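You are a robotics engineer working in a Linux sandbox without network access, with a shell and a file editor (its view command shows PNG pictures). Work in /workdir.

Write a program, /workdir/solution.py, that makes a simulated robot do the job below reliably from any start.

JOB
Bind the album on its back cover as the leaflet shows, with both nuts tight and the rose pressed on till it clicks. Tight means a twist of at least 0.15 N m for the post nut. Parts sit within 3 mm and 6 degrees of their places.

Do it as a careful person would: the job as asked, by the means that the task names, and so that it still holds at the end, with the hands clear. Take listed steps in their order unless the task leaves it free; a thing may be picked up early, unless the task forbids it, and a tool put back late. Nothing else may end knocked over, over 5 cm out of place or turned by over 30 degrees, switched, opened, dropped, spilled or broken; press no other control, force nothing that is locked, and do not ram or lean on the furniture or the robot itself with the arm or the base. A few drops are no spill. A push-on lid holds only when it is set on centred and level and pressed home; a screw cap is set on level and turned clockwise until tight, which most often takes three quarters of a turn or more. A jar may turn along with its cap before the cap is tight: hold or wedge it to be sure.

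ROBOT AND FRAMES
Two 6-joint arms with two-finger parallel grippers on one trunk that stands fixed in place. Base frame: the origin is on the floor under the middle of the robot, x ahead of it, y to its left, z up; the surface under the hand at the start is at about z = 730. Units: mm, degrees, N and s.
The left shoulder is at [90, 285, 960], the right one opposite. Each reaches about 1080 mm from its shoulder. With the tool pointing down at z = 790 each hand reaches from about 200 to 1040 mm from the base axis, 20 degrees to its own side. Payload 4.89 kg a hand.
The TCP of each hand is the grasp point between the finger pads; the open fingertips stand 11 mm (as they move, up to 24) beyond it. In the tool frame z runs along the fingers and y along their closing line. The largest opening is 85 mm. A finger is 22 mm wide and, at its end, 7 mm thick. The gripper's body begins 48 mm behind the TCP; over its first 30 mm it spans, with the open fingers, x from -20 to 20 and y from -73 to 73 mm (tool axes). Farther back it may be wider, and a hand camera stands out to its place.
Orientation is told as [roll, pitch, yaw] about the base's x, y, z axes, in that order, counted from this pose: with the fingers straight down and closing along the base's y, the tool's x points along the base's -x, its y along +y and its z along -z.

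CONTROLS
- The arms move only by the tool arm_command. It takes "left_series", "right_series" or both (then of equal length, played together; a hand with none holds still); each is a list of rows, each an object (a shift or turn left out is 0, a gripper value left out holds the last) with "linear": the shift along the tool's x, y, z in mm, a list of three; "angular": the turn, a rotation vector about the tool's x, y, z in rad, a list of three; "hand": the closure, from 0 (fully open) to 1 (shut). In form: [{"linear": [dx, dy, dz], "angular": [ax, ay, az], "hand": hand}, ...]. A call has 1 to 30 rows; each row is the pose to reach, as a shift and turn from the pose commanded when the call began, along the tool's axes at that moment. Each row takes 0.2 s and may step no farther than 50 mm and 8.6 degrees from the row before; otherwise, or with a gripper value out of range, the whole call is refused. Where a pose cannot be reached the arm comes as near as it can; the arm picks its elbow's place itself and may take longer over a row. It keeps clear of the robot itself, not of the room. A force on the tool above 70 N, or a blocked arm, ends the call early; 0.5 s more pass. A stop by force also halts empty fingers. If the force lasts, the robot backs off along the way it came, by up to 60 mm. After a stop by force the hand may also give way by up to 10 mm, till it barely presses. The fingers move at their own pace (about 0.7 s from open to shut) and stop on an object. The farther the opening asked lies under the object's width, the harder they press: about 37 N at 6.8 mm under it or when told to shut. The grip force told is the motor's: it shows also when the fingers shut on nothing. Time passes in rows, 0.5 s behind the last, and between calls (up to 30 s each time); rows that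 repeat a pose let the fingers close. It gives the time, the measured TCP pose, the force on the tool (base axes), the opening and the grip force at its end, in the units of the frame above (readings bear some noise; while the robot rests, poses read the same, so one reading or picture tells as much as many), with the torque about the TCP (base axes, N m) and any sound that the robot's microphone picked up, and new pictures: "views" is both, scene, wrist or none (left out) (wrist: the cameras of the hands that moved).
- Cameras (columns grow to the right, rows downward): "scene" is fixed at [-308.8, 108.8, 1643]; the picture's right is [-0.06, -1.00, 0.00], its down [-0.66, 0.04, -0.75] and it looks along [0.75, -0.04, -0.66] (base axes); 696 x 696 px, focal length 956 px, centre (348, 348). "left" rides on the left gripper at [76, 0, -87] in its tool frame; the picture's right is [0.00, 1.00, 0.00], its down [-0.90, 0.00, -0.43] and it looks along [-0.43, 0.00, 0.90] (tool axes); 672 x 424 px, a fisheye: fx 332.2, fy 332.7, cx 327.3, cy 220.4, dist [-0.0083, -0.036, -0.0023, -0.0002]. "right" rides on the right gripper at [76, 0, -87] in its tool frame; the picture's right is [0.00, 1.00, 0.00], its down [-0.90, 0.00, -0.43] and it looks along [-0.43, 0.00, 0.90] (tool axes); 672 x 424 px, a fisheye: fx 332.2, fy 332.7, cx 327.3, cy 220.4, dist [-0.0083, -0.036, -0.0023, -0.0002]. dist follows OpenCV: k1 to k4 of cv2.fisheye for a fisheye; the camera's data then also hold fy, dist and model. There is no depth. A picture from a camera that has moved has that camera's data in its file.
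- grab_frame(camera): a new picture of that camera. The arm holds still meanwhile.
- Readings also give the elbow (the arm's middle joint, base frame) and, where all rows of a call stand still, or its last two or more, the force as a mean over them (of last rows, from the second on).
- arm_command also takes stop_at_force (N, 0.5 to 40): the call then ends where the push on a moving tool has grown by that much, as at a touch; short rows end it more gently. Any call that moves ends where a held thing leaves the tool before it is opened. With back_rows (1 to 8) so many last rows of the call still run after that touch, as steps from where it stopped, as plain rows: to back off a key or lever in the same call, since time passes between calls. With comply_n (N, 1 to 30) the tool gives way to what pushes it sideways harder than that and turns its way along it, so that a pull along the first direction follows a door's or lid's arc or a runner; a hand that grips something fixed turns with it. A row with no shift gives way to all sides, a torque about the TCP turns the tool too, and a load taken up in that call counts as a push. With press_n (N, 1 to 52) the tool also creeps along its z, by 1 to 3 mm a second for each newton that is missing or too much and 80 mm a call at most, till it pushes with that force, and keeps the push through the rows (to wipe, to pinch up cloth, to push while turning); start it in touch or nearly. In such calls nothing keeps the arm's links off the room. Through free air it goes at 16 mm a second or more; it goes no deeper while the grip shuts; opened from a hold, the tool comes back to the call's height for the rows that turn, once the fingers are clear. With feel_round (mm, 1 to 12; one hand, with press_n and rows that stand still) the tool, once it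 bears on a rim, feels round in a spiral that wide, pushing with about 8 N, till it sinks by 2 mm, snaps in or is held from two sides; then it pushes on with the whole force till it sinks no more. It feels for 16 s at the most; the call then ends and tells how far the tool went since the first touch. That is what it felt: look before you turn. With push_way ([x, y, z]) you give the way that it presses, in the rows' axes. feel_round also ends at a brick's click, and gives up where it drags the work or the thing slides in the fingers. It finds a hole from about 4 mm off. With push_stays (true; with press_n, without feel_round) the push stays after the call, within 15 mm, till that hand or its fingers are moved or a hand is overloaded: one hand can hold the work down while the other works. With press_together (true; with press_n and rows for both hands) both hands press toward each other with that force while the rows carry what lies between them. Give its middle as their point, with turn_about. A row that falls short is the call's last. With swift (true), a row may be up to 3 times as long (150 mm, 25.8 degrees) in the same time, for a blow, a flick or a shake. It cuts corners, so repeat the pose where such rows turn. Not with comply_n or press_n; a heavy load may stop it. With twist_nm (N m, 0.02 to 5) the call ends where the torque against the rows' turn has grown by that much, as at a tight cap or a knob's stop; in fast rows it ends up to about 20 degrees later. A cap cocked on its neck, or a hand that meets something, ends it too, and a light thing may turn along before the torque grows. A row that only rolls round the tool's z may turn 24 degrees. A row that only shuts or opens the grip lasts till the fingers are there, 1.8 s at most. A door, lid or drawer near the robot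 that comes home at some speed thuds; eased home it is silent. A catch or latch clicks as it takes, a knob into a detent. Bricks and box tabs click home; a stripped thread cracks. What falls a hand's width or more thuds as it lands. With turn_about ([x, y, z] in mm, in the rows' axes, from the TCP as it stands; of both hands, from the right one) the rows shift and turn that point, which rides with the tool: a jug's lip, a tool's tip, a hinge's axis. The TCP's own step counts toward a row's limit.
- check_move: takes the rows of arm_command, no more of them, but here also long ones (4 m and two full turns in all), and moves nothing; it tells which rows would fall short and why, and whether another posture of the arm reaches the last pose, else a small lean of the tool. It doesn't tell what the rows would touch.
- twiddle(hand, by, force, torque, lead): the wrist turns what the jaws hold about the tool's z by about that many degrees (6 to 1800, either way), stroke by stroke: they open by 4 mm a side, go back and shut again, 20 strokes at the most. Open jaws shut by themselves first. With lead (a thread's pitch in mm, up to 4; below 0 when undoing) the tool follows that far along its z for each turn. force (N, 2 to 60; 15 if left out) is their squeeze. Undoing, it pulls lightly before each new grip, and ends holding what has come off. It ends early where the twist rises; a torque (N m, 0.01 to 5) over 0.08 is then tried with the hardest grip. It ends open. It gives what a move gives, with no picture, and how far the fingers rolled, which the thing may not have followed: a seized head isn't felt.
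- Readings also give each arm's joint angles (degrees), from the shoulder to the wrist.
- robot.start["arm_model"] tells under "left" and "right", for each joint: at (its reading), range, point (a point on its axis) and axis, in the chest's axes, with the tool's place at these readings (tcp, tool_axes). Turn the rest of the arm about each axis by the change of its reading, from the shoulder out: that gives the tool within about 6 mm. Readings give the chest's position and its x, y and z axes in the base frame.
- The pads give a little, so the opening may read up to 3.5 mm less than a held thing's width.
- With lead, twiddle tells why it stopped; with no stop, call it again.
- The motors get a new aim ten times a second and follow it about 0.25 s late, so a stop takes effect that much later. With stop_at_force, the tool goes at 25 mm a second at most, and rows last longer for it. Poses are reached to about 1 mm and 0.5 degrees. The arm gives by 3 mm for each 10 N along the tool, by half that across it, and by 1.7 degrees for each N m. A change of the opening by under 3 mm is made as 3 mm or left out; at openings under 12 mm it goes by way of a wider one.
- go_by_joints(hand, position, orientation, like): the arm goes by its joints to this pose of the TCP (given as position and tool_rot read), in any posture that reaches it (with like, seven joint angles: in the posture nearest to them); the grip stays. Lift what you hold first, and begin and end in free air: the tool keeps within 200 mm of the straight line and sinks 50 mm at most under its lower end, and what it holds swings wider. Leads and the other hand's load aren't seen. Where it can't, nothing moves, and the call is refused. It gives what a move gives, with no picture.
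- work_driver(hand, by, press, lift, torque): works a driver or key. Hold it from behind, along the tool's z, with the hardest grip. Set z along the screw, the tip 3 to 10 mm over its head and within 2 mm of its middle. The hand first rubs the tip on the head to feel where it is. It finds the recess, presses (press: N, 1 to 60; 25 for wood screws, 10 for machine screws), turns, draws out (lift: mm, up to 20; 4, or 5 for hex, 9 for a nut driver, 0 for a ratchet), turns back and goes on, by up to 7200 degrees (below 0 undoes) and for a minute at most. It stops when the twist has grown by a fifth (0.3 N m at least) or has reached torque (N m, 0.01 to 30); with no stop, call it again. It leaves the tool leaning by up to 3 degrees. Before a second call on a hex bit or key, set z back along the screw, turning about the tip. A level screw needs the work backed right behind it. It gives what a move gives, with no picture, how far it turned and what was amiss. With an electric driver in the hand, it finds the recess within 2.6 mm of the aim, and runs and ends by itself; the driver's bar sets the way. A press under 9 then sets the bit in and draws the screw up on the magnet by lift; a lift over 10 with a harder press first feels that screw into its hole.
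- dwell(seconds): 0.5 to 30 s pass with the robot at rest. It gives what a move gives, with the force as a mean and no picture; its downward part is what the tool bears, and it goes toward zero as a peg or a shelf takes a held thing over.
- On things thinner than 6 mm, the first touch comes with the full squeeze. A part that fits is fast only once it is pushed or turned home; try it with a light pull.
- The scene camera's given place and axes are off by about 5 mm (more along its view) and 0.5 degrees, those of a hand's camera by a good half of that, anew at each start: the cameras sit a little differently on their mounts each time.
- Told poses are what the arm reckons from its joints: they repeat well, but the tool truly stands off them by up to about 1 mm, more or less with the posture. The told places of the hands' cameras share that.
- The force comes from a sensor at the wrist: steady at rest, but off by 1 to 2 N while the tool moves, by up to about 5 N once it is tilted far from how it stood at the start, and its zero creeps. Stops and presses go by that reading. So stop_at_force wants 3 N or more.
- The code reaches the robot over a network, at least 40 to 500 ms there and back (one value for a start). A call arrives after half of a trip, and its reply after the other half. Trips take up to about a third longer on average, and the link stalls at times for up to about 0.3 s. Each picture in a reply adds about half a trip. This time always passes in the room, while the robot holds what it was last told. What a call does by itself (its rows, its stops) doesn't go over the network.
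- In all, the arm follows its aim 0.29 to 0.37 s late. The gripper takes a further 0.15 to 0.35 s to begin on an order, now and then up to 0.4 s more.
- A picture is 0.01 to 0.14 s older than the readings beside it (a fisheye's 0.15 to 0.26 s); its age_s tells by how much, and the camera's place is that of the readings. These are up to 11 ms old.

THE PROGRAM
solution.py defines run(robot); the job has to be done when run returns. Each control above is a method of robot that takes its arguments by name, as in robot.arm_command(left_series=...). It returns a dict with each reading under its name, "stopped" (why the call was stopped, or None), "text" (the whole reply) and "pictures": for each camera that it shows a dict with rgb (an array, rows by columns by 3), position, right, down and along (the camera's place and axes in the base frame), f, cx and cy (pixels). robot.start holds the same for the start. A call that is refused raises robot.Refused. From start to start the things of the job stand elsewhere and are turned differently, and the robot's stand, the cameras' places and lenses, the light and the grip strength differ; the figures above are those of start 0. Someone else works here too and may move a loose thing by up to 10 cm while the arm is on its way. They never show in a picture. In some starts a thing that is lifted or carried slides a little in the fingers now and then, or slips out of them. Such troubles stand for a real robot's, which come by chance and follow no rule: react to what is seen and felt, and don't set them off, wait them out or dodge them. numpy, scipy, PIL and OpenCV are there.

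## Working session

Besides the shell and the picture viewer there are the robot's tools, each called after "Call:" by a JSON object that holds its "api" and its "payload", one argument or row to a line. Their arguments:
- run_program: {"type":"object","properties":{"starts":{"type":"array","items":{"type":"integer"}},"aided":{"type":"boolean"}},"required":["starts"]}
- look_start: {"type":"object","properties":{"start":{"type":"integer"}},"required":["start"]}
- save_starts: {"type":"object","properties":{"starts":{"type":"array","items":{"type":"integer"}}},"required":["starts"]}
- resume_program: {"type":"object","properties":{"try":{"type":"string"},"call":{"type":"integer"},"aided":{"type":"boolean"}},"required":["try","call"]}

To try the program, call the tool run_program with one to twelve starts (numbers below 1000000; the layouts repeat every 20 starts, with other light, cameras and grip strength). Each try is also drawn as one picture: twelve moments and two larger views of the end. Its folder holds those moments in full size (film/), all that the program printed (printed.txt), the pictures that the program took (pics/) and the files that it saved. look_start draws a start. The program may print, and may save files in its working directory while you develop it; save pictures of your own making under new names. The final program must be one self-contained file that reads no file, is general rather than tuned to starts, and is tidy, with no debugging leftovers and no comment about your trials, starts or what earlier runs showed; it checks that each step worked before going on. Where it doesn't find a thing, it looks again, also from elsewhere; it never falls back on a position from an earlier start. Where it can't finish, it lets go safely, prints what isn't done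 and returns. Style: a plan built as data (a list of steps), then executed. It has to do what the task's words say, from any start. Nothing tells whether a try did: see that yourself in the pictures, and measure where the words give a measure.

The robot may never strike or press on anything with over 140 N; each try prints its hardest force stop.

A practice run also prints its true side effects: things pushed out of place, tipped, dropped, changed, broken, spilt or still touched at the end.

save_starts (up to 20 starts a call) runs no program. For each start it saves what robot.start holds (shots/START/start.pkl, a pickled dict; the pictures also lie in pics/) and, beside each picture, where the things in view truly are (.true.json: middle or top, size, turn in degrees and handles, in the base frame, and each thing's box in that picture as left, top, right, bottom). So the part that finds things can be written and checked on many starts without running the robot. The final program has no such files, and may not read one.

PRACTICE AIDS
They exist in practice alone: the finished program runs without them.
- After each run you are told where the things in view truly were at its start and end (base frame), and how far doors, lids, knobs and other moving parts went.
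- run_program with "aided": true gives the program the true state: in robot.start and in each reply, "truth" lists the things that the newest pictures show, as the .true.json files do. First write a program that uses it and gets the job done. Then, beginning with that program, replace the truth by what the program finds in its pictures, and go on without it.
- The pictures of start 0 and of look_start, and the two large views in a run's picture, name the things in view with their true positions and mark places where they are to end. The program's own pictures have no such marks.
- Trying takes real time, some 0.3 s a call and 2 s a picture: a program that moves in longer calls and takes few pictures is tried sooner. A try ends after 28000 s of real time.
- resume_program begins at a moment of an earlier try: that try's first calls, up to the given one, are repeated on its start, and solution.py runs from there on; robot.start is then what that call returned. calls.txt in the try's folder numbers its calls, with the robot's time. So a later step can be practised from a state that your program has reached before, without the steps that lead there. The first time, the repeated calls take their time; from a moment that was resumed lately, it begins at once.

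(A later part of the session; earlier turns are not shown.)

```bash
cd /workdir && sed -n 420,960p solution.py
```

```text
            shades += list(seen[seen.min(1) < WHITE] / np.median(cream, 0))
    if len(shades) < 8:
        return None
    shade = np.median(shades / np.max(shades, 1, keepdims=True), 0)
    return min(SHADES, key=lambda name: norm((shade - SHADES[name]) * (1, 2, 1)))


def shows_underside(spacer, views):
    """Whether a spacer at this pose is as dark, against the blue mat, as its underside."""
    face = apply(spacer, list(product((-5, 0, 5), (-42, -20, -10, 0, 10, 20, 42), (0,))))
    around = np.array(list(product(range(-120, 121, 6), range(-120, 121, 6), (0,))))
    ratios = []
    for view in views:
        own, ground = view.sample(face), view.sample(around + (*spacer[:2, 3], MAT_TOP))
        blueness = ground[:, 2] / ground[:, 0]
        mat = ground[(blueness > 1.15) & (blueness < 2.2)]
        if len(own) > 4 and len(mat) > 50:
            ratios.append(np.median(own[:, 1]) / np.median(mat[:, 1]))
    return 1.15 < max(ratios, default=0) < 1.58


def shows_calyx(rose, views):
    """Whether a rose at this pose is green in the middle, as it is from below."""
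    middle = apply(rose, list(product((-6, -3, 3, 6), (-6, -3, 3, 6), (3,))))
    red, green, _ = np.concatenate([view.sample(middle) for view in views]).sum(0)
    return green > 1.08 * red


def recognise(kind, views, plane, reach, count, turns=None, sure=0.75):
    """Sightings of a kind of part in or near a plane, the surest first."""
    found = []
    for guess in search(kind.outline, views, plane, reach, turns or (0, kind.repeat), count):
        points = apply(guess, kind.outline.points)
        near = sorted((v for v in views if v.shows(v.project(points)).mean() > 0.4),
                      key=lambda v: unit(guess[:3, 3] - v.pose[:3, 3]) @ guess[:3, 2])[:2]
        if not near:
            continue
        lean = 1 if kind.small else 10
        best = max((fit(kind.outline, near, guess @ frame(turn=turn), 3, lean, (5, 3, 2, 2))
                    for turn in ((0, 0, 0),) + kind.guises), key=lambda sighting: sighting.support)
        if kind.outline is NUT and fit(NUT_UNDERSIDE, near, guess, 3, lean).support > best.support + 0.1:
            continue
        if kind.outline is ROSE and shows_calyx(best.pose, near):
            continue
        name = sheet_at(best.pose, near) if kind.name in SHADES and best.support > sure else kind.name
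        if best.support > sure and name in (kind.name, None):
            found.append(best if name else best._replace(support=sure))
    return sorted(found, key=lambda sighting: -sighting.support)


Blob = namedtuple("Blob", "rim spot size")


def blobs(view, height):
    """The small things below a hand camera that are more yellow than what they lie on."""
    _, green, blue = np.moveaxis(cv2.GaussianBlur(view.rgb, (0, 0), 0.7), 2, 0)
    yellow = (100 + 200 * (green - blue) / (green + blue + 20)).clip(0, 200).astype(np.uint8)
    mask = (yellow > cv2.medianBlur(yellow, 121) + 20) * view.clear
    mask = cv2.morphologyEx(mask, cv2.MORPH_CLOSE, np.ones((3, 3)))
    found = []
    for rim in cv2.findContours(mask, cv2.RETR_LIST, cv2.CHAIN_APPROX_SIMPLE)[0]:
        middle, sides, _ = cv2.minAreaRect(rim)
        spot = view.spot(np.array(middle), height)
        ray = view.pose[:3, 3] - spot
        short, long = np.sort(sides) * norm(ray) / view.picture["f"]
        if unit(ray)[2] > 0.65 and short > 7 and 17 < long < 48 and cv2.contourArea(rim, True) < 0:
            found.append(Blob(rim[:, 0], spot, long))
    return found


def fit_body(kind, views, spot):
    """The pose in which a round body near a spot has the silhouettes seen, or None."""
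    ways = np.array([way[:2] for _, way, _ in arc((0, 0, 0), 1, None)]).T
    seen = [(view, (blob.rim @ ways).max(0)) for view in views for blob in blobs(view, spot[2])
            if norm(blob.spot - spot) < 14]
    if len(seen) < 3:
        return None

    def attempt(way, tilt):
        def pose_of(v):
            return level(spot + v[:3], way + v[3]) @ frame(turn=(0, tilt, 0))

        def residuals(v):
            points = apply(pose_of(v), kind.body.points)
            return np.concatenate([(view.project(points) @ ways).max(0) + v[4] - extent
                                   for view, extent in seen])

        values = np.zeros(5)
        for tolerance in (20, 3):
            values = adjust(residuals, values, np.array([9, 9, 9, 5, 0.05]), 1, tolerance)
        return np.sqrt(np.mean(residuals(values).clip(-5, 5) ** 2)), pose_of(values)

    error, pose = min((attempt(way, tilt) for way in range(0, 360, 60) for tilt in kind.body.tilts),
                      key=lambda result: result[0])
    return pose if error < 2.4 else None


def back_cover_in(view, near):
    """The back cover's pose as a single picture tells it."""
    guesses = [guess for height in (0, 12, -12)
               for guess in search(BACK_COVER, [view], raised(near, height), (60, 60), (-12, 13), 3)]
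    best = max((fit(BACK_COVER, [view], guess, 6, 1) for guess in guesses),
               key=lambda sighting: sighting.support, default=Sighting(None, 0))
    if best.support < 0.6:
        raise Trouble("the back cover is not under the hand")
    return best.pose


def calibrate(views, mount, album):
    """Fits a hand camera's mount and the back cover's pose to views from several sides."""
    edges = [find_edges(BACK_COVER, view, back_cover_in(view, album), 2) for view in views]

    def residuals(v):
        points = apply(album @ level((*v[6:8], 0), v[8]), BACK_COVER.points)
        camera = mount @ frame(v[:3], v[3:6])
        return np.concatenate([misfit(e, view.project(points, view.tool @ camera), v[9])
                               for e, view in zip(edges, views)])

    values, slack = np.zeros(10), np.array([3, 3, 3, 1, 1, 1, 10, 10, 5, 0.3])
    for tolerance in (30, 3, 1):
        values = adjust(residuals, values, slack, np.concatenate([e.weights for e in edges]), tolerance)
    if support_of(BACK_COVER, edges, residuals(values)) < 0.75:
        raise Trouble("the views of the back cover do not agree")
    return mount @ frame(values[:3], values[3:6]), album @ level((*values[6:8], 0), values[8])

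# ---------------------------------------------------------------- the arms

OPENING = 85.0      # of the fully open gripper
TIP = 24.0          # how far the nearly shut fingertips stand beyond the TCP
FINGER = 11.0       # half of a finger's width
NEAREST = 330.0     # from an arm's base axis, where the hand stays well clear of the robot
GIVE = 0.3          # mm by which the arm gives to each newton along the tool
ROWS = 22           # a call's rows; together they turn less than half a turn


class Arm:
    """One arm: its reach, its moves and its hand camera."""

    def __init__(self, robot, side):
        self.robot, self.side, self.reply = robot, side, robot.start
        model = robot.start["arm_model"][side]
        point, axis = np.array(model["point"]), np.array(model["axis"])
        self.base = point[0] + robot.start["chest position"]
        self.offset = (point[5] - point[0]) @ axis[1]
        self.span = sum(norm(np.cross(point[b] - point[a], axis[1])) for a, b in ((1, 3), (3, 4)))
        self.knuckle = abs((point[6] - point[5]) @ axis[5])
        self.neck = abs((model["tcp"] - point[5]) @ axis[6])
        self.mount = inv(self.pose) @ told_pose(robot.start["pictures"][side])
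        self.album = None   # the back cover's pose as this arm measures it
        self.heard = ""     # the sounds picked up during its moves

    def reading(self, name):
        return np.array(self.reply[f"{self.side}_{name}"], float)

    @property
    def pose(self):
        turn = Rotation.from_euler("xyz", self.reading("tool_rot"), degrees=True)
        return frame(self.reading("position"), turn.as_rotvec(degrees=True)) @ FINGERS_DOWN

    def wrist(self, position, along):
        """How far the arm is stretched, and the tool's pose with the last joint at zero."""
        centre = position - self.neck * along - self.base
        heading = np.arctan2(centre[1], centre[0])
        heading -= np.arcsin(np.clip(self.offset / norm(centre[:2]), -1, 1))
        across = np.array([-np.sin(heading), np.cos(heading), 0])
        outward = unit(np.cross(along, across))
        pose = frame(position)
        pose[:3, :3] = np.column_stack([-outward, np.cross(outward, along), along])
        return norm(centre - self.offset * across - self.knuckle * outward), pose

    def posture(self, pose):
        """The reach to spare and the last joint's angle with the tool at this pose."""
        stretch, untwisted = self.wrist(pose[:3, 3], pose[:3, 2])
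        return self.span - stretch, yaw_of(inv(untwisted) @ pose)

    def reaches(self, pose, spare=10):
        reach, twist = self.posture(pose)
        return reach > spare and abs(twist) < 174 - spare / 2

    def radius(self, pose):
        return norm(pose[:2, 3] - self.base[:2])

    def within_reach(self, pose):
        """The pose, shifted toward or away from the arm's base until it is easy to reach."""
        outward = np.append(unit(pose[:2, 3] - self.base[:2]), 0)
        pose = frame(outward * max(0, NEAREST - self.radius(pose))) @ pose
        while self.posture(pose)[0] < 20:
            pose = frame(-5 * outward) @ pose
        return pose

    def way(self, start, goal, pace):
        """Poses from start to goal that skirt the arm's base and keep the wrist in range."""
        twists = self.posture(start)[1], self.posture(goal)[1]
        nearest = min(NEAREST, self.radius(start), self.radius(goal))

        def between(share):
            mix = (1 - share) * start + share * goal
            out = mix[:2, 3] - self.base[:2]
            mix[:2, 3] += unit(out) * max(0, nearest - norm(out))
            twist = (1 - share) * twists[0] + share * twists[1]
            return self.wrist(mix[:3, 3], unit(mix[:3, 2]))[1] @ frame(turn=(0, 0, twist))

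        count = 1
        while True:
            poses = [between(k / count) for k in range(count + 1)]
            steps = [inv(a) @ b for a, b in zip(poses, poses[1:])]
            excess = max(max(norm(s[:3, 3]) / pace, norm(turn_of(s)) / 7.5) for s in steps)
            if excess <= 1:
                return poses[1:]
            count = int(count * excess) + 1

    def series(self, poses, **extra):
        rows, last = [], np.zeros(3)
        for step in inv(self.pose) @ np.array(poses):
            turn = turn_of(step)
            long_way = turn * (1 - 360 / max(norm(turn), 1e-9))
            last = turn if norm(turn - last) <= norm(long_way - last) else long_way
            rows.append({"linear": step[:3, 3].tolist(), "angular": np.radians(last).tolist(), **extra})
        return {f"{self.side}_series": rows}

    def command(self, poses, width, **options):
        extra = {} if width is None else {"hand": 1 - width / OPENING}
        self.reply = self.robot.arm_command(**self.series(poses, **extra), **options)
        self.heard += str(self.reply.get("heard", ""))

    def route(self, goals, pace):
        legs = zip((self.pose,) + goals, goals)
        return [pose for start, goal in legs for pose in self.way(start, goal, pace)]

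    def can_go(self, *goals):
        """Whether the robot itself finds the way through these poses free."""
        poses = self.route(goals, 45)
        poses = poses[::-(1 + len(poses) // 30)][::-1]
        return "fall short" not in self.robot.check_move(**self.series(poses))["text"]

    def move(self, *goals, pace=45, width=None, **options):
        """Moves through the poses, by pace mm a row; tells why it was stopped, if it was."""
        poses = self.route(goals, pace)
        for first in range(0, len(poses), ROWS):
            self.command(poses[first:first + ROWS], width, **options)
            if self.reply["stopped"]:
                break
        return self.reply["stopped"]

    def distance(self, goal):
        return norm(self.pose[:3, 3] - goal[:3, 3])

    def settle(self, *goals, **options):
        """A move that makes up once for a small shortfall; tells why it was stopped, if it was."""
        stopped = self.move(*goals, **options)
        if not stopped and 3 < self.distance(goals[-1]) < 15:
            stopped = self.move(goals[-1], **options)
        return stopped

    def go(self, *goals, **options):
        """A move that has to arrive."""
        stopped = self.settle(*goals, **options)
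        if stopped or self.distance(goals[-1]) > 5:
            raise Trouble(stopped or f"the {self.side} hand fell short")

    def stay(self, rows=1, width=None, **options):
        self.command([self.pose] * rows, width, **options)

    def press(self, force, **options):
        """Pushes down with this force for a moment, then eases off."""
        self.stay(rows=10, press_n=force, **options)
        for _ in range(3):
            push = self.reading("wrist_force")[2]
            if push > 4:
                self.move(raised(self.pose, push * GIVE))

    def load(self):
        """The downward force on the resting tool."""
        self.stay(rows=6)
        return -self.reading("wrist_force")[2]

    def look(self):
        self.stay(views="wrist")
        return View(self.reply["pictures"][self.side], self.pose, self.mount, self.reading("width"))

# ---------------------------------------------------------------- the job

@dataclass(eq=False)
class Part:
    kind: Kind
    pose: np.ndarray
    strayed: bool = False   # it has fallen or been moved, and may lie in the way
    blocked: tuple = ()     # the spots where the fingers could not get down beside it


# hold is the part's pose in the tool's frame; direct tells whether it needs no second grip.
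Grasp = namedtuple("Grasp", "arm hold width direct")

ALBUM_HALF = (77, 57)   # with its corner holders
ROOM = 9.0              # by how much the fingers open wider than what they take
LEANS = (0, 8, -8, 16, -16, 24, 32, 40, 48)     # of the hand, about the fingers' closing line
ROLLS = (0, 10, -10, 14, -14)                   # of the hand, about a spacer's length
SHIFTS = (0, 12, -12, 24, -24, 36, -36)         # of the grip, along a spacer's length
HAND = np.array([*product((-40, 100), (-40, 40), (-70,)), *product((-50, 50), (-60, 60), (-120, -200))])
SHAFTS = np.array([post + share * POST_HEIGHT * UP for post in POSTS for share in np.linspace(0, 1, 7)])
ATTEMPTS = 6


def gap(points, pose, half):
    """The distance, seen from above, from each point to a box; negative inside it."""
    out = abs(apply(inv(level(pose[:3, 3], yaw_of(pose))), points)[..., :2]) - half
    return norm(np.maximum(out, 0), axis=-1) + np.minimum(out.max(-1), 0)


def fingertips(tool, width):
    return apply(tool, [(x, side * (width / 2 + y), TIP)
                        for x in (-FINGER, 0, FINGER) for y in (0, 8) for side in (-1, 1)])


def backed_off(tool, distance):
    return tool @ frame((0, 0, -distance))


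def hold_for(kind, turn, shift, roll, lean):
    """A part's pose in the tool's frame with the hand turned, shifted, rolled and leant on its grip."""
    spot = np.add(kind.grip, (0, shift * sine(turn) + kind.waist * abs(sine(turn)), 0))
    low_corner = frame((12.5 * sine(lean), 0, -FINGER * abs(sine(lean))), (0, lean, 0))
    tips = level(spot, turn) @ FINGERS_DOWN @ frame(turn=(roll, 0, 0)) @ low_corner
    return inv(backed_off(tips, TIP))


def is_gripping(grasp):
    return abs(grasp.arm.reading("width") - grasp.width + 1.5) < 5


def seats_for(kind, seat):
    """The poses in which a part sits rightly on its seat."""
    return [seat @ level((0, 0, 0), turn) for turn in range(0, 360, max(kind.repeat, 15))]


class Job:
    def __init__(self, robot):
        self.robot = robot
        self.arms = [Arm(robot, side) for side in ("right", "left")]
        self.arm = None     # the arm at work; the other one is parked
        self.album = None   # the back cover's pose
        self.stack = 1.0    # the height at which the next part comes to lie
        self.top = None     # the step that laid the stack's newest layer
        self.seat = None    # where the next part belongs (album's frame)
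        self.loose = []     # the parts that lie about
        self.wanted = [step.part for step in PLAN if step.part]
        self.held = None    # the part in the hand and its grasp
        self.grasp = None
        self.lost = None    # a part that has left the hand, at the pose where it did so
        self.nutted = []    # the spots of the posts that have their nut

    # ------------------------------------------------------------ getting about

    def aloft(self, tool):
        """The tool's pose, raised until the fingers and their load clear the posts."""
        lowest = fingertips(tool, 30)[:, 2].min() - (5 if self.held else 0)
        return raised(tool, max(0, self.album[2, 3] + POST_HEIGHT + 10 - lowest))

    def travel(self, goal, **options):
        self.arm.go(self.aloft(self.arm.pose), self.aloft(goal), goal, **options)

    def park(self, arm):
        high = arm.within_reach(level(arm.base * (1, 1.1, 0) + (400, 0, MAT_TOP + 260), 0) @ FINGERS_DOWN)
        if apart(arm.pose, high) > 5:
            arm.go(raised(arm.pose, max(0, MAT_TOP + 120 - arm.pose[2, 3])), high)

    def use(self, arm):
        """Makes this the arm at work, with the other one out of its way."""
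        if arm is not self.arm:
            for other in self.arms:
                if other is not arm:
                    self.park(other)
            self.arm = arm
        if arm.album is None:
            self.measure_album()
        self.album = arm.album

    def look_from(self, x, y, height, turn=0):
        """A picture with the hand over this spot of the album's frame, or as near as it gets."""
        for extra in (0, 30, -30):
            pose = self.arm.within_reach(self.album @ level((x, y, height), turn + extra) @ FINGERS_DOWN)
            if self.arm.reaches(pose):
                break
        self.travel(pose, width=OPENING)
        return self.arm.look()

    # ------------------------------------------------------------ finding things

    def overviews(self):
        """Pictures of the table: those at hand first, then new ones from elsewhere."""
        pictures = self.robot.start["pictures"]
        yield View(pictures["scene"])
        for arm in self.arms:
            yield View(pictures[arm.side])
        for arm in self.arms:
            self.park(arm)
        yield View(self.robot.grab_frame(camera="scene")["pictures"]["scene"])
        for arm in self.arms:
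            yield arm.look()
            arm.go(frame((100, -0.8 * arm.base[1], 0)) @ arm.pose)
            yield arm.look()
            self.park(arm)

    def find_album(self):
        for view in self.overviews():
            for guess in search(HOLDERS, [view], frame((650, 0, MAT_TOP + 3)), (450, 900), (0, 180), 6):
                holders = fit(HOLDERS, [view], guess, 1, 0.1, (4, 3, 2))
                covers = [fit(BACK_COVER, [view], holders.pose @ level((0, 0, 0), turn), 1, 0.1, (3, 2))
                          for turn in (0, 180)]
                cover = max(covers, key=lambda sighting: sighting.support)
                if (holders.support > 0.6 and cover.support > 0.8
                        and sheet_at(cover.pose, [view]) == "back cover"):
                    return level(cover.pose[:3, 3], yaw_of(cover.pose))
        raise Trouble("the back cover is nowhere to be seen")

    def lower_tips(self, point, turn, width):
        """Lowers the fingertips, so far apart, toward a point (album's frame); tells whether they touch."""
        arm = self.arm
        goals = [self.album @ level(point + TIP * UP, turn + half) @ FINGERS_DOWN for half in (0, 180)]
        goal = min(goals, key=lambda pose: abs(arm.posture(pose)[1]))
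        arm.go(self.aloft(arm.pose))
        arm.go(self.aloft(goal), width=width)
        return bool(arm.move(goal, pace=4, stop_at_force=5))

    def tip_height(self):
        return self.arm.pose[2, 3] - TIP - self.album[2, 3]

    def feel_height(self, spot, lowest, width=14, press=0):
        """Touches a spot of the album, maybe presses it, and tells its height."""
        if not self.lower_tips(np.append(spot, lowest), 90, width):
            raise Trouble("the fingers met nothing on the album")
        if press:
            self.arm.press(press)
        height = self.tip_height()
        self.withdraw()
        return height

    def measure_album(self):
        """Has the arm at work measure the back cover, and its own camera against it."""
        arm = self.arm
        view = self.look_from(0, 0, 160)
        seen = back_cover_in(view, self.album)
        self.album = level((*seen[:2, 3], self.album[2, 3]), yaw_of(seen))
        self.album = raised(self.album, self.feel_height((5, 0), -12))
        spots = ((0, -40, 96, 0), (0, 40, 96, 0), (*SPINE, 96, -90), (*SPINE, 96, 90), (0, 0, 96, 180))
        views = [view] + [self.look_from(*spot) for spot in spots]
        arm.mount, arm.album = calibrate(views, arm.mount, self.album)

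    def is_new(self, kind, pose):
        """Whether a sighting is neither a known part, nor a piece of one, nor a part in place."""
        sheets = [part.pose for part in self.loose if part.kind.name in SHADES]
        if kind.name in SHADES:
            likenesses = sheets
        elif kind.name == "spacer":
            likenesses = [part.pose for part in self.known(kind)]
            likenesses += [sheet @ frame((*SPINE, 0)) for sheet in sheets + [self.album]]
        else:
            likenesses = [part.pose for part in self.loose]
            likenesses += [self.album @ frame((*spot, 0)) for spot in self.nutted]
        return all(apart(pose, likeness) > 10 for likeness in likenesses)

    def lying(self, kind, spot, height=0.0):
        """The plane of a part that lies at a spot, so high over the mat."""
        return level((*spot[:2, 3], self.album[2, 3] - COVER_DEPTH + kind.depth + height), yaw_of(self.album))

    def sight(self, kind, views, plane, reach):
        """The poses of the parts of a kind that lie in a plane and are not known yet."""
        count = self.wanted.count(kind.name)
        for sighting in recognise(kind, views, plane, reach, 2 * count + 8):
            if len(self.known(kind)) < count and self.is_new(kind, sighting.pose):
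                yield sighting.pose

    def look_around(self, pose):
        """Sets of pictures of a place: first from above, then from all sides as well."""
        x, y, _ = (inv(self.album) @ pose)[:3, 3]
        views = []
        for stands in ((0, -110), (0, 40)), ((90, 70), (180, 70), (270, 70)):
            views += [self.look_from(x - back * sine(turn + 90), np.clip(y - back * sine(turn), -200, 100),
                                     170, turn) for turn, back in stands]
            yield views

    def spot(self, part, views):
        """Finds a part again near its last pose; it may lie or lean on other things."""
        kind = KINDS[part.kind.name]
        looks = (kind, OVERTURNED_SPACER) if kind.name == "spacer" else (kind,)
        planes = [self.lying(kind, part.pose, height) for height in (0, 11, self.stack + 3, POST_HEIGHT + 3)]
        if not kind.small:
            planes += [self.lying(kind, part.pose, height) @ level((0, 0, 0), way) @ frame(turn=(0, tilt, 0))
                       for height, tilt in ((15, 20), (40, 20), (35, 45)) for way in range(0, 360, 45)]
        for plane, look in product(planes, looks):
            for pose in self.sight(look, views, plane, (130, 130)):
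                overturned = kind.name == "spacer" and shows_underside(pose, views)
                if overturned or look is kind:
                    self.loose.append(Part(OVERTURNED_SPACER if overturned else kind, pose, strayed=True))
                    return self.loose[-1]
        return None

    def look_for(self, part):
        """Looks for a part around its last pose; tells what was found, and the pictures."""
        for views in self.look_around(part.pose):
            found = self.spot(part, views)
            if found:
                break
        return found, views

    def known(self, kind):
        return [part for part in self.loose if part.kind.name == kind.name]

    def survey(self, rows=(-30,), height=200):
        """Looks the whole mat over and notes where the loose parts are."""
        views = [self.look_from(x, y, height) for y in rows for x in (390, 220, 50, -120, -290)]
        self.loose = []
        for kind in KINDS.values():
            if kind.name in self.wanted:
                plane = self.lying(kind, self.album @ frame((*MAT[0], 0)))
                for pose in self.sight(kind, views, plane, MAT[1] + 100):
                    self.loose.append(Part(kind, pose))
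        return views

    def get_ready(self, step):
        self.album = self.find_album()
        ends = [self.album @ frame((x, 0, 0)) for x in (-300, 0, 300)]
        for arm in sorted(self.arms, key=lambda arm: -max(map(arm.radius, ends))):
            if arm.posture(raised(self.album, TIP) @ FINGERS_DOWN)[0] > 40:
                self.use(arm)
        if self.arm is None:
            raise Trouble("the back cover is out of reach")
        self.survey()

    # ------------------------------------------------------------ taking things

    def crowding(self, points, but):
        """The least distance from each point to the album and to the other loose parts."""
        boxes = [(part.pose, part.kind.half) for part in self.loose if part is not but]
        return np.min([gap(points, *box) for box in boxes + [(self.album, ALBUM_HALF)]], 0)

    def headroom(self, points):
        """The least height of some points over the mat or, beside it, over the table."""
        local = apply(inv(self.album), points)
        beside = gap(local, frame((*MAT[0], 0)), MAT[1]) > 1
        return (local[:, 2] + COVER_DEPTH + MAT_DEPTH * beside).min()
```

```bash
cd /workdir && sed -n 960,1290p solution.py
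```

```text
        return (local[:, 2] + COVER_DEPTH + MAT_DEPTH * beside).min()

    def clears_album(self, tool, width):
        """Whether fingers that take this width keep off the posts, and the hand off the album."""
        x, y, z = apply(inv(tool) @ self.album, SHAFTS).T
        beside = abs(y) - (width + ROOM) / 2 > np.interp(z, (-50, -20, TIP), (54, 29, 13))
        if not np.all(beside | (z > TIP) | (abs(x) > np.interp(z, (-16, -8), (24, 17)))):
            return False
        points = apply(tool, HAND)
        low = points[points[:, 2] < self.album[2, 3] + POST_HEIGHT + 3]
        return not len(low) or gap(low, self.album, ALBUM_HALF).min() > 5

    def can_approach(self, tool):
        arm = self.arm
        return arm.can_go(self.aloft(arm.pose), self.aloft(backed_off(tool, 70)), backed_off(tool, -3))

    def can_fit(self, arm, kind, hold):
        """Whether an arm reaches the seat with a part in this hold, unless that is to be turned over."""
        return kind is OVERTURNED_SPACER or any(arm.reaches(pose @ inv(hold), 20)
                                                for pose in seats_for(kind, self.album @ self.seat))

    def grasps(self, part):
        """The ways to take a part that are within reach, each with its cost, the best first."""
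        kind, options = part.kind, []
        arms = [arm for arm in self.arms if arm.album is not None]
        shifts, rolls = (SHIFTS, ROLLS) if kind.name == "spacer" else ([0], [0])
        for arm, turn, shift, roll, lean in product(arms, kind.widths, shifts, rolls, LEANS):
            hold = hold_for(kind, turn, shift, roll, lean)
            tool = part.pose @ inv(hold)
            if not (arm.reaches(tool) and arm.reaches(raised(tool, 80))
                    and self.clears_album(tool, kind.widths[turn])):
                continue
            direct = (turn in kind.fitting and (shift, roll, lean) == kind.stance
                      and self.can_fit(arm, kind, hold))
            tips = fingertips(tool, kind.widths[turn] + ROOM)
            room = self.crowding(tips, part).min()
            camera_out = apply(inv(self.album) @ tool, (100, 0, -87))[1] - 180
            cost = ((not direct) * (40 + abs(lean) + (lean < 0) * 6 + abs(shift) / 4 + 2 * abs(roll))
                    + 6 * max(0, -self.headroom(tips))
                    + 25 * np.clip(3 - room, 0, 6) + max(0, camera_out) + 4 * (arm is not self.arm)
                    + max(0, 40 - arm.posture(tool)[0]) / 4 + abs(arm.posture(tool)[1]) / 100
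                    + max(0, NEAREST - 30 - arm.radius(tool @ frame((0, 0, -150)))))
            if kind.name in SHADES:
                cost += min(abs(turn), 10)
            for spot in part.blocked:
                cost += 2 * max(0, 15 - norm(tips - spot, axis=1).min())
            options.append((cost, Grasp(arm, hold, kind.widths[turn], direct)))
        return sorted(options, key=lambda option: option[0])

    def find(self, kind):
        """Makes sure that a loose part of this kind is known and lies the right way up."""
        views = []
        if self.lost:
            found, views = self.look_for(self.lost)
            self.lost = None
            if found and kind.small:
                self.loose.remove(found)
                self.stand_up(kind, found.pose[:3, 3])
        for rows, height in ((), 0), ((-30,), 200), ((-150, 70), 150):
            if rows and not self.known(kind):
                views = self.survey(rows, height)
            if kind.small and not self.known(kind):
                self.recover(kind, views)
        if not self.known(kind):
            raise Trouble(f"no loose {kind.name} is to be seen")

    def choose(self, kind):
        """The part of this kind to take next, one that has strayed or else the easiest, and how."""
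        parts = [part for part in self.known(kind) if part.strayed] or self.known(kind)
        options = [(cost, part, grasp) for part in parts for cost, grasp in self.grasps(part)]
        for _, part, grasp in sorted(options, key=lambda option: option[0])[:80]:
            self.use(grasp.arm)
            if self.can_approach(part.pose @ inv(grasp.hold)):
                return part, grasp
        raise Trouble(f"the {kind.name} is out of reach")

    def follow(self, part, views):
        """Updates a part's pose from close pictures; tells whether it is still where it was."""
        kind = part.kind
        found = recognise(kind, views, part.pose, (12, 12), 2, kind.turns(8), 0.62 if part.strayed else 0.75)
        if not found:
            self.loose.remove(part)
            self.lost = part
            return False
        part.pose = found[0].pose
        if tilt_of(part.pose) < 2.5:
            part.pose = level(part.pose[:3, 3], yaw_of(part.pose))
            above_mat = part.pose[2, 3] - self.lying(kind, part.pose)[2, 3]
            if kind.small and -2.5 < above_mat < 4.5:
                part.pose = fit(kind.outline, views[-1:], raised(part.pose, -above_mat), 0.02, 0.02).pose
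        return True

    def take(self, part, grasp):
        """Picks a part up; tells whether it was there to be taken."""
        arm = self.arm

        def tool(distance=0):
            return backed_off(part.pose @ inv(grasp.hold), distance)

        vantage = self.aloft(tool(70))
        if part.kind.small:
            vantage = min((vantage @ frame((0, side, 0)) for side in (-60, 60)),
                          key=lambda pose: abs(arm.radius(pose) - 600) + 1000 * (not arm.reaches(pose)))
        self.travel(self.aloft(vantage), width=max(grasp.width + ROOM, 60))
        far = arm.look()
        if not self.follow(part, [far]):
            return False
        arm.go(self.aloft(tool(70)), pace=20, width=grasp.width + ROOM)
        if not arm.settle(tool(25), pace=5, stop_at_force=6):
            if not self.follow(part, [far, arm.look()]):
                return False
            arm.settle(tool(), pace=5, stop_at_force=6)
        short = arm.pose[2, 3] - tool()[2, 3]
        if short > 3:
            part.blocked += tuple(fingertips(tool(), grasp.width + ROOM))
        if short > 6.5:
            raise Trouble(f"the fingers met something over the {part.kind.name}")
        self.lift(part, grasp.width, grasp.direct and short < 3)
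        self.check_hold()
        return True

    def lift(self, part, width, direct):
        """Shuts the fingers on a part and raises it over the posts."""
        arm = self.arm
        arm.stay(width=0)
        self.grasp = Grasp(arm, inv(arm.pose) @ part.pose, width, direct)
        if not is_gripping(self.grasp):
            raise Trouble(f"the fingers missed the {part.kind.name}")
        self.held, self.loose = part, [other for other in self.loose if other is not part]
        arm.go(raised(arm.pose, 8), self.aloft(arm.pose), pace=20)

    def check_hold(self):
        """Sees how the held part sits in the fingers, where it may have slid or tipped."""
        kind, view = self.held.kind, self.arm.look()
        if not is_gripping(self.grasp):
            raise Trouble(f"the {kind.name} has left the hand")
        lean = 0.3 if kind.small else 10
        best = fit(kind.outline, [view], self.held_pose(), 3, lean)
        for tip in (0, 10, -10, 20, -20):
            if best.support > (0.6 if tip else 0.85):
                break
            plane = view.tool @ frame((0, 0, 20), (0, tip, 0)) @ frame((0, 0, -20)) @ self.grasp.hold
            for guess in search(kind.outline, [view], plane, (14, 14), kind.turns(20), 2):
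                other = fit(kind.outline, [view], guess, 3, lean)
                best = other if other.support > best.support + (0.25 if tip else 0.05) else best
        if best.support < 0.35:
            raise Trouble(f"the {kind.name} is not seen in the hand")
        risen = best.pose[2, 3] - self.held_pose()[2, 3]
        if kind.small and (abs(risen) < 1.8 or best.support < 0.8):
            best = fit(kind.outline, [view], raised(best.pose, -risen), 0.05, lean)
        self.grasp = self.grasp._replace(hold=inv(view.tool) @ best.pose)

    def carrying(self, pose):
        """The tool's pose that brings the held part to this pose."""
        return pose @ inv(self.grasp.hold)

    def held_pose(self):
        return self.arm.pose @ self.grasp.hold

    def release(self):
        self.held = None
        self.arm.stay(width=self.grasp.width + ROOM)

    def withdraw(self):
        """Raises the empty hand; the robot may halt once as the fingers part from what they touch."""
        clear = self.aloft(backed_off(self.arm.pose, 15))
        if self.arm.move(clear, pace=20):
            self.arm.go(clear, pace=20)

    def free_places(self, part):
        """Poses where the part would lie clear of everything: the nearest first, those off the mat last."""
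        kind, here = part.kind, inv(self.album) @ part.pose
        spans = [np.linspace(-half, half, int(half / 8) + 2) for half in np.maximum(kind.half, 28)]
        body = np.array([(x, y, 0) for x, y in product(*spans)])
        spots = np.array([(x, y, kind.depth - COVER_DEPTH) for x, y in product(
            *(np.arange(middle - half, middle + half, 15) for middle, half in zip(*MAT)))])
        places = []
        for turn in range(-180, 180, 20):
            yaw = yaw_of(here) + turn
            points = spots[:, None] + apply(level((0, 0, 0), yaw), body)
            overhang = gap(points, frame((*MAT[0], 0)), MAT[1]).max(1)
            room = self.crowding(apply(self.album, points), part).min(1)
            costs = norm(spots - here[:3, 3], axis=1) + abs(turn) / 2 + 1000 * (overhang > 0)
            free = (overhang < 0.6 * min(kind.half)) & (room > 8)
            places += [(cost, self.album @ level(spot, yaw)) for cost, spot in zip(costs[free], spots[free])]
        return [pose for _, pose in sorted(places, key=lambda place: place[0])]

    def fitter(self, kind):
        """The arm that can fit a part of this kind, at best the one at work, and its holds for that."""
        holds = [hold_for(kind, turn, *kind.stance) for turn in kind.fitting if turn in kind.widths]
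        for arm in self.arm, *self.arms:
            fitting = [hold for hold in holds if arm.album is not None and self.can_fit(arm, kind, hold)]
            if fitting:
                return arm, fitting
        return self.arm, holds

    def set_down(self):
        """Lays the held part on a free spot from where it can be taken straight to its seat."""
        arm, kind = self.arm, self.held.kind
        taker, holds = self.fitter(kind)
        for place in self.free_places(self.held):
            tool, again = self.carrying(place), place @ inv(holds)
            if (min(arm.radius(place), taker.radius(place)) > NEAREST
                    and arm.reaches(tool) and arm.reaches(self.aloft(tool))
                    and any(taker.reaches(pose, 35) and self.clears_album(pose, 50) for pose in again)
                    and arm.can_go(self.aloft(arm.pose), self.aloft(tool), tool)):
                self.travel(raised(tool, 12), pace=25)
                arm.move(raised(tool, -0.5), pace=3, stop_at_force=5)
                self.loose.append(Part(kind, self.held_pose(), self.held.strayed))
                self.release()
                return self.withdraw()
        raise Trouble(f"there is no room to set the {kind.name} down")

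    def topple(self):
        """Stands the held spacer on its far end, a little past the upright, and lets it tip over."""
        arm, kind = self.arm, self.held.kind
        end = np.sign(self.grasp.hold[2, 1]) * kind.half[1]
        leaning = frame((0, -end, -kind.depth), (-105 * np.sign(end), 0, 0)) @ frame((0, -end, 0))
        for place in self.free_places(self.held):
            tool = self.carrying(place @ leaning)
            way = raised(arm.pose, 90), raised(tool, 90), raised(tool, 12)
            if (arm.radius(tool) - 90 > arm.radius(backed_off(tool, 150)) > NEAREST and arm.reaches(tool)
                    and self.clears_album(tool, 40) and arm.can_go(*way)):
                arm.go(*way, pace=25)
                arm.move(tool, pace=2, stop_at_force=4)
                self.release()
                self.lost = Part(kind, place)
                return arm.go(raised(tool, 90), pace=15)
        raise Trouble("there is no room to turn the spacer over")

    def is_hemmed_in(self, part, grasp):
        """Whether a spacer lies on the mat with no room for a finger beside it."""
        tips = fingertips(part.pose @ inv(grasp.hold), grasp.width + ROOM)
        return (part.kind.name == "spacer" and part.pose[2, 3] < self.lying(part.kind, part.pose, 5)[2, 3]
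                and (part.blocked or gap(tips, self.album, ALBUM_HALF).min() < 2)
                and gap(part.pose[:3, 3], self.album, ALBUM_HALF) > 0)

    def push_clear(self, part):
        """Pushes a spacer along its length to where it has more room."""
        def room(pose):
            return self.crowding(apply(pose, [(0, 0, 0), (0, 120, 0), (0, 168, 0)]), part).clip(max=13).sum()

        start = max((level(part.pose[:3, 3], yaw_of(part.pose) + turn) @ frame((aside, -62, -5.5))
                     for turn in (0, 180) for aside in (0, 8, -8)), key=room)
        local = inv(self.album) @ start
        if self.lower_tips(local[:3, 3], yaw_of(local), 5) and self.tip_height() > local[2, 3] + 4:
            raise Trouble("the fingers do not get behind the spacer")
        self.arm.move(frame(65 * start[:3, 1]) @ self.arm.pose, pace=5, stop_at_force=10)
        self.loose.remove(part)
        self.lost = part
        self.withdraw()

    def examine(self, kind, spot):
        """The pose of a small part near a spot, seen from all sides, or None."""
        x, y, _ = apply(inv(self.album), spot)
        views = [self.look_from(x - back * sine(turn + 90), y - back * sine(turn), 96, turn)
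                 for turn, back in ((0, -70), (0, 25), (90, 25), (180, 25), (270, 25))]
        for upright in recognise(kind, views[1:], frame(spot), (10, 10), 2, sure=0.8):
            return upright.pose
        return fit_body(kind, views, spot)

    def take_by_the_belt(self, kind, pose):
        """Takes an overturned part across its rim, with its top toward the camera's side."""
        arm, top, middle = self.arm, pose[:3, 2], apply(pose, kind.body.belt)
        flat = tilt_of(pose) > 150
        if flat:
            middle[2] = apply(pose, kind.body.points)[:, 2].min() + 4.5
        turns = ANY_TURN if flat else np.degrees(np.arctan2(-top[1], -top[0])) + (0, 13, -13)
        bite = frame((7, 0, TIP - 2) if flat else (-3, 0, TIP - 3.5))
        tools = [level(middle, turn) @ FINGERS_DOWN @ frame(turn=(0, lean, 0)) @ inv(bite)
                 for lean, turn in product((-30, -20, -10, 0, 10), turns)]

        def overhang(tool):
            """How far the fingers' knuckles reach over the album."""
            return max(0, -gap(fingertips(backed_off(tool, 45), 85), self.album, ALBUM_HALF).min())

        for tool in sorted(tools, key=overhang):
            room = self.crowding(fingertips(tool, kind.widths[0] + ROOM), None).min()
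            if (room > -8 and arm.reaches(tool) and self.clears_album(tool, kind.widths[0])
                    and self.can_approach(tool)):
                self.travel(self.aloft(backed_off(tool, 70)), width=kind.widths[0] + ROOM + 3)
                arm.go(backed_off(tool, 25), pace=20)
                arm.move(tool, pace=4, stop_at_force=6)
                return self.lift(Part(kind, pose), kind.widths[0], False)
        raise Trouble(f"the overturned {kind.name} is out of reach")

    def tip_upward(self):
        """Lays the held part down from a hand that leans far over, a quarter turn more upright."""
        arm, kind = self.arm, self.held.kind
        lean = min(58, tilt_of(FINGERS_DOWN @ self.grasp.hold))
        bite = frame(apply(self.grasp.hold, kind.body.belt))
        for x, y, turn in product((-200, 200), (-30, -90, 30), (0, 30, -30, 60, -60)):
            middle = apply(self.album, (x, y, 3))
            outward = unit(np.append(middle[:2] - arm.base[:2], 0))
            tool = (level(middle, turn + np.degrees(np.arctan2(-outward[1], -outward[0]))) @ FINGERS_DOWN
                    @ frame(turn=(0, lean, 0)) @ inv(bite))
            if (self.crowding(fingertips(tool, 40), None).min() > 25 and self.clears_album(tool, 40)
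                    and arm.can_go(self.aloft(arm.pose), raised(tool, 120), tool)):
                arm.go(self.aloft(arm.pose), raised(tool, 120), raised(tool, 20), pace=25)
                arm.move(tool, pace=2, stop_at_force=5)
                self.release()
                arm.go(raised(backed_off(arm.pose, 20), 10), raised(tool, 120), pace=15)
                return middle
        raise Trouble(f"there is no room to turn the {kind.name} over")

    def stand_up(self, kind, spot):
        """Turns a small part over until it is upright; tells whether there is one at this spot."""
        for _ in range(ATTEMPTS):
            pose = self.examine(kind, spot)
            if pose is None:
                return False
            if tilt_of(pose) < 30:
                self.loose.append(Part(kind, pose))
                return True
            self.take_by_the_belt(kind, pose)
            spot = self.tip_upward()
        raise Trouble(f"the {kind.name} does not stay upright")

    def recover(self, kind, views):
        """Finds a small part that has rolled over and stands it up again."""
        def oddness(blob):
            return abs(blob.size / kind.half[0] - 2.1)

        mat, tried = self.album @ frame((*MAT[0], 0)), []
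        seen = [blob for view in views for blob in blobs(view, self.album[2, 3] + 5) if oddness(blob) < 0.6]
        for _, spot, _ in sorted(seen, key=oddness):
            if (gap(spot, mat, MAT[1]) > 70 or self.crowding(spot, None) < -4
                    or any(norm(spot - old) < 12 for old in tried)):
                continue
            if self.stand_up(kind, spot):
                return
```

```bash
cd /workdir && sed -n 1290,1590p solution.py
```

```text
                return
            tried.append(spot)

    def fetch(self, kind):
        """Gets a part into the hand, held so that it can be put on its seat."""
        for _ in range(7):
            self.find(kind)
            part, grasp = self.choose(kind)
            if self.is_hemmed_in(part, grasp):
                self.push_clear(part)
            elif self.take(part, grasp):
                if self.grasp.direct and part.kind is OVERTURNED_SPACER:
                    self.topple()
                elif self.grasp.direct and tilt_of(FINGERS_DOWN @ self.grasp.hold) < 6:
                    return
                else:
                    self.set_down()
        raise Trouble(f"the {kind.name} could not be taken")

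    # ------------------------------------------------------------ the steps

    def bring(self, step, height):
        """Carries a step's part to a pose so high over its seat; tells the seat."""
        kind = KINDS[step.part]
        self.seat = frame((*step.spot, self.stack + kind.depth))
        self.fetch(kind)
        seat = min(seats_for(kind, self.album @ self.seat),
                   key=lambda pose: abs(self.arm.posture(self.carrying(pose))[1]))
        self.travel(self.carrying(raised(seat, height)), pace=30)
        return seat

    def line_up(self, goal):
        """Brings the held part down onto a pose in short hops, until it is exactly over it."""
        self.check_hold()
        marks = self.held.kind.outline.points
        for _ in range(4):
            self.arm.go(self.carrying(raised(goal, 4)), self.carrying(goal), pace=2.5)
            if norm((apply(self.held_pose(), marks) - apply(goal, marks))[:, :2], axis=1).mean() < 0.35:
                return

    def top_layer(self):
        """The pose of the stack's newest layer, to which its holes give some play."""
        kind, (x, y) = KINDS[self.top.part], self.top.spot
        views = [self.look_from(x + ahead, y, self.stack + 95) for ahead in (25, 80)]
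        seat = self.album @ frame((x, y, self.stack))
        for sighting in recognise(kind, views, seat, (12, 12), 2, (-4, 5), sure=0.42):
            return sighting.pose
        raise Trouble(f"the {kind.name} is not seen on the stack")

    def start_afresh(self, why):
        """Gives up a fit: lays the part aside and finds the posts anew, in case they have shifted."""
        self.set_down()
        if self.top:
            seen = self.top_layer() @ inv(frame((*self.top.spot, 0)))
            shift = level((*seen[:2, 3], self.album[2, 3]), yaw_of(seen)) @ inv(self.album)
            for arm in self.arms:
                if arm.album is not None:
                    arm.album = shift @ arm.album
        else:
            self.arm.album = None
        self.use(self.arm)
        raise Trouble(why)

    def nudged(self, pose):
        """A pose and then others round about it, as long as the held part sits well in the fingers."""
        for aside, way in (0, 0), (0, 0), *product((0.8, 1.7), (0, 120, 240, 60, 180, 300)):
            if tilt_of(FINGERS_DOWN @ self.grasp.hold) < 20:
                yield frame((aside * sine(way), aside * sine(way + 90), 0)) @ pose

    def enter(self, entry, depth, is_in):
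        """Sets the held part over the top of its posts or stud, trying round about if need be."""
        arm = self.arm
        for aim in self.nudged(entry):
            self.line_up(raised(aim, 2))
            arm.move(self.carrying(raised(aim, -depth)), pace=2, stop_at_force=5)
            if self.held.kind.small:
                arm.press(8, comply_n=2)
            self.check_hold()
            if is_in():
                return
            arm.go(self.carrying(raised(aim, 6)), pace=4)
        self.start_afresh(f"the {self.held.kind.name} does not go on")

    def holes(self, kind, pose):
        """Where the holes of a sheet or spacer are, measured from the tops of their posts."""
        own = POSTS if kind.name in SHADES else POSTS * (0, 1, 0)
        holes = apply(inv(self.album) @ pose, own - kind.depth * UP)
        return holes[np.argsort(-holes[:, 1])] - POSTS - POST_HEIGHT * UP

    def is_threaded(self):
        holes = self.holes(self.held.kind, self.held_pose())
        return holes[:, 2].max() < -5 and norm(holes[:, :2], axis=1).max() < 3

    def hole_height(self):
        """How high over the stack the held part's holes are."""
        return self.holes(self.held.kind, self.held_pose())[:, 2].mean() + POST_HEIGHT - self.stack

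    def circle_past(self, seat, snag):
        """Works the held part past a snag, so high over its seat, in small circles; tells if it got by."""
        shifts = [(1.5 * sine(way), 1.5 * sine(way + 90), max(0, snag + 1.5 - way / 160))
                  for way in range(0, 1081, 60)]
        shifts.append(shifts[-1] * UP)
        self.arm.move(*(self.carrying(frame(shift) @ seat) for shift in shifts), pace=4, stop_at_force=7)
        self.check_hold()
        return self.hole_height() < max(snag - 1.5, 3)

    def slide_down(self, seat):
        """Lowers the held part along the posts, circling where they widen and wherever it catches."""
        snag = SHOULDER - self.stack
        for aim in self.nudged(seat):
            if self.circle_past(aim, snag):
                self.arm.move(self.carrying(raised(aim, -1)), pace=4, stop_at_force=7)
                felt = self.held_pose()[2, 3] - seat[2, 3]
                self.check_hold()
                if self.held_pose()[2, 3] - seat[2, 3] < (4.5 if felt < 1.5 else 1.5) and self.is_threaded():
                    return
            snag = self.hole_height()
            self.arm.move(self.carrying(raised(aim, snag + 3.5)), pace=4)
        self.start_afresh(f"the {self.held.kind.name} sticks on the posts")

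    def press_spine(self, kind):
        """Presses the newest layer flat between the posts; tells by how much it lies too high."""
        return self.feel_height(SPINE, self.stack - 8, width=5, press=20) - self.stack - kind.depth

    def fell_into_place(self, part, step):
        """Finds a lost sheet or spacer; if it dropped over the posts, pushes it home."""
        kind, (found, _) = part.kind, self.look_for(part)
        if norm(self.holes(kind, (found or part).pose)[:, :2], axis=1).max() > (3 if found else 15):
            return False
        if found:
            self.loose.remove(found)
        seat = self.album @ frame((*step.spot, self.stack + kind.depth))
        left = self.press_spine(kind)
        if kind.name == "spacer":
            if left > 3:
                self.loose.append(Part(kind, raised(seat, left), strayed=True))
            return abs(left) <= 3
        view = self.look_from(0, 0, self.stack + 130)
        if left < 3 and recognise(kind, [view], seat, (3, 3), 1, kind.turns(3)):
            return True
        self.look_for(part)
        return False

    def thread(self, step):
        """Puts a sheet or a spacer over both posts and down onto the stack."""
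        kind = KINDS[step.part]
        if not (self.lost and self.fell_into_place(self.lost, step)):
            self.lost = None
            seat = self.bring(step, POST_HEIGHT - self.stack + 7)
            self.enter(raised(seat, POST_HEIGHT - self.stack), 8, self.is_threaded)
            self.slide_down(seat)
            self.lost = Part(kind, seat)
            self.release()
            if abs(self.press_spine(kind)) > 2.5:
                raise Trouble(f"the {kind.name} does not lie flat on the stack")
        self.lost = None
        self.stack += kind.depth + 0.15
        self.top = step

    def set_nut(self, step):
        """Sets a nut over the plain tip of its post, where the thread catches it."""
        seat = self.bring(step, POST_HEIGHT - self.stack + 7)
        arm, entry = self.arm, raised(seat, POST_HEIGHT - self.stack)
        weight = arm.load()

        def is_caught():
            """A nut that has not plainly sunk is tried with a light pull."""
            if self.held_pose()[2, 3] < entry[2, 3] - 2.7:
                return True
            resting = arm.pose
            arm.move(raised(resting, 3.5), pace=1)
            pull = arm.load() - weight
            arm.move(resting, pace=1)
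            return pull > 1.7

        self.enter(entry, 8, is_caught)
        self.release()
        self.nutted.append(step.spot)

    def nut_height(self, step, seat):
        """How high a nut sits on its post, over its seat: seen if it can be, or else felt."""
        view = self.arm.look()
        best = max((fit(NUT, [view], raised(seat, height), 0.02, 0.02) for height in (0, 3, 6)),
                   key=lambda sighting: sighting.support)
        ray = best.pose[:3, 3] - view.pose[:3, 3]
        share = (seat[:2, 3] - view.pose[:2, 3]) @ ray[:2] / (ray[:2] @ ray[:2])
        middle = frame(view.pose[:3, 3] + share * ray)
        if best.support > 0.6 and apart(middle, seat) < 3:
            return middle[2, 3] - seat[2, 3]
        height = self.feel_height(step.spot, self.stack - 5) - self.stack
        if height < 8:
            self.nutted.remove(step.spot)
            self.lost = Part(KINDS["nut"], seat)
            raise Trouble("the nut is not on its post")
        self.travel(view.tool, width=KINDS["nut"].widths[0] + ROOM)
        return height - KINDS["nut"].depth

    def screw_on(self, step):
        """Sets a nut on its post and runs it down until it bears on the cover with the full twist."""
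        if step.spot not in self.nutted:
            self.set_nut(step)
        arm, kind = self.arm, KINDS[step.part]
        seat = self.album @ frame((*step.spot, self.stack + kind.depth))
        tool = arm.wrist(apply(seat, np.add(kind.grip, TIP * UP)), -UP)[1]
        self.travel(raised(tool, 25), width=kind.widths[0] + ROOM)
        for _ in range(8):
            arm.go(raised(tool, np.clip(self.nut_height(step, seat) - 1, 0, 7)), pace=8)
            arm.reply = self.robot.twiddle(hand=arm.side, by=900, lead=PITCH, torque=TIGHT)
            stopped = arm.reply["stopped"]
            arm.go(raised(arm.pose, 20), raised(tool, 25), width=kind.widths[0] + ROOM)
            if stopped and "torque asked" in stopped and self.nut_height(step, seat) < 2.5:
                return
        raise Trouble("the nut does not come tight")

    def press_rose(self, step):
        """Sets the rose on its stud and presses, a little harder each time, until it clicks."""
        stud = apply(inv(self.album) @ self.top_layer(), (*step.spot, 0))
        seat = self.bring(step._replace(spot=stud[:2]), STUD_HEIGHT + 9)
        arm = self.arm
        arm.heard = ""

        def clicked():
            return "snap" in arm.heard or "click" in arm.heard

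        self.enter(raised(seat, STUD_HEIGHT), 6,
                   lambda: clicked() or norm(self.held_pose()[:3, 3] - seat[:3, 3]) < 3.5)
        for force in (10, 18, 27, 37, 48):
            if not clicked():
                arm.press(force)
        if not clicked():
            raise Trouble("the rose does not click")
        self.release()

    # ------------------------------------------------------------ working through the plan

    def free_hand(self):
        """Leaves the hand at work empty and clear of the table."""
        arm = self.arm
        if self.held and is_gripping(self.grasp):
            self.set_down()
        elif self.held:
            self.lost, self.held = Part(self.held.kind, self.held_pose()), None
        if arm and arm.reading("grip_force") > 3:
            arm.stay(width=min(OPENING, arm.reading("width") + ROOM))
        if arm and self.aloft(arm.pose)[2, 3] > arm.pose[2, 3] + 2:
            self.withdraw()

    def stand_back(self, step):
        for arm in self.arms:
            self.park(arm)

    def carry_out(self, step):
        """Does a step, trying anew after each mishap; tells whether it is done."""
        for _ in range(ATTEMPTS):
            try:
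                self.free_hand()
                step.action(self, step)
            except (Trouble, self.robot.Refused) as trouble:
                print(f"{step.name}: {trouble}")
                continue
            if step.part:
                self.wanted.remove(step.part)
            return True
        return False


Step = namedtuple("Step", "name action spot part", defaults=(None, None))

PLAN = [
    Step("find the kit", Job.get_ready),
    Step("put on the green page", Job.thread, (0, 0), "green page"),
    Step("put on the first spacer", Job.thread, SPINE, "spacer"),
    Step("put on the yellow page", Job.thread, (0, 0), "yellow page"),
    Step("put on the second spacer", Job.thread, SPINE, "spacer"),
    Step("put on the pink page", Job.thread, (0, 0), "pink page"),
    Step("put on the third spacer", Job.thread, SPINE, "spacer"),
    Step("put on the blue page", Job.thread, (0, 0), "blue page"),
    Step("put on the fourth spacer", Job.thread, SPINE, "spacer"),
    Step("put on the front cover", Job.thread, (0, 0), "front cover"),
    Step("screw on the first nut", Job.screw_on, tuple(POSTS[0, :2]), "nut"),
    Step("screw on the second nut", Job.screw_on, tuple(POSTS[1, :2]), "nut"),
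    Step("press on the rose", Job.press_rose, (46, 26), "rose"),
]
LEAVE = Step("take the hands away", Job.stand_back)


def run(robot):
    job = Job(robot)
    for index, step in enumerate(PLAN):
        if not job.carry_out(step):
            print("Not done:", "; ".join(left.name for left in PLAN[index:]))
            break
    else:
        print("The album is bound.")
    if not job.carry_out(LEAVE):
        print("Not done:", LEAVE.name)
```

```bash
cd /workdir && mkdir -p src_052 && cp src/*.py src_052/ && cp solution.py src_052/solution_clean.py && md5sum solution.py
```

```text
7c9079d188129f4e4df70119652b68e0  solution.py
```

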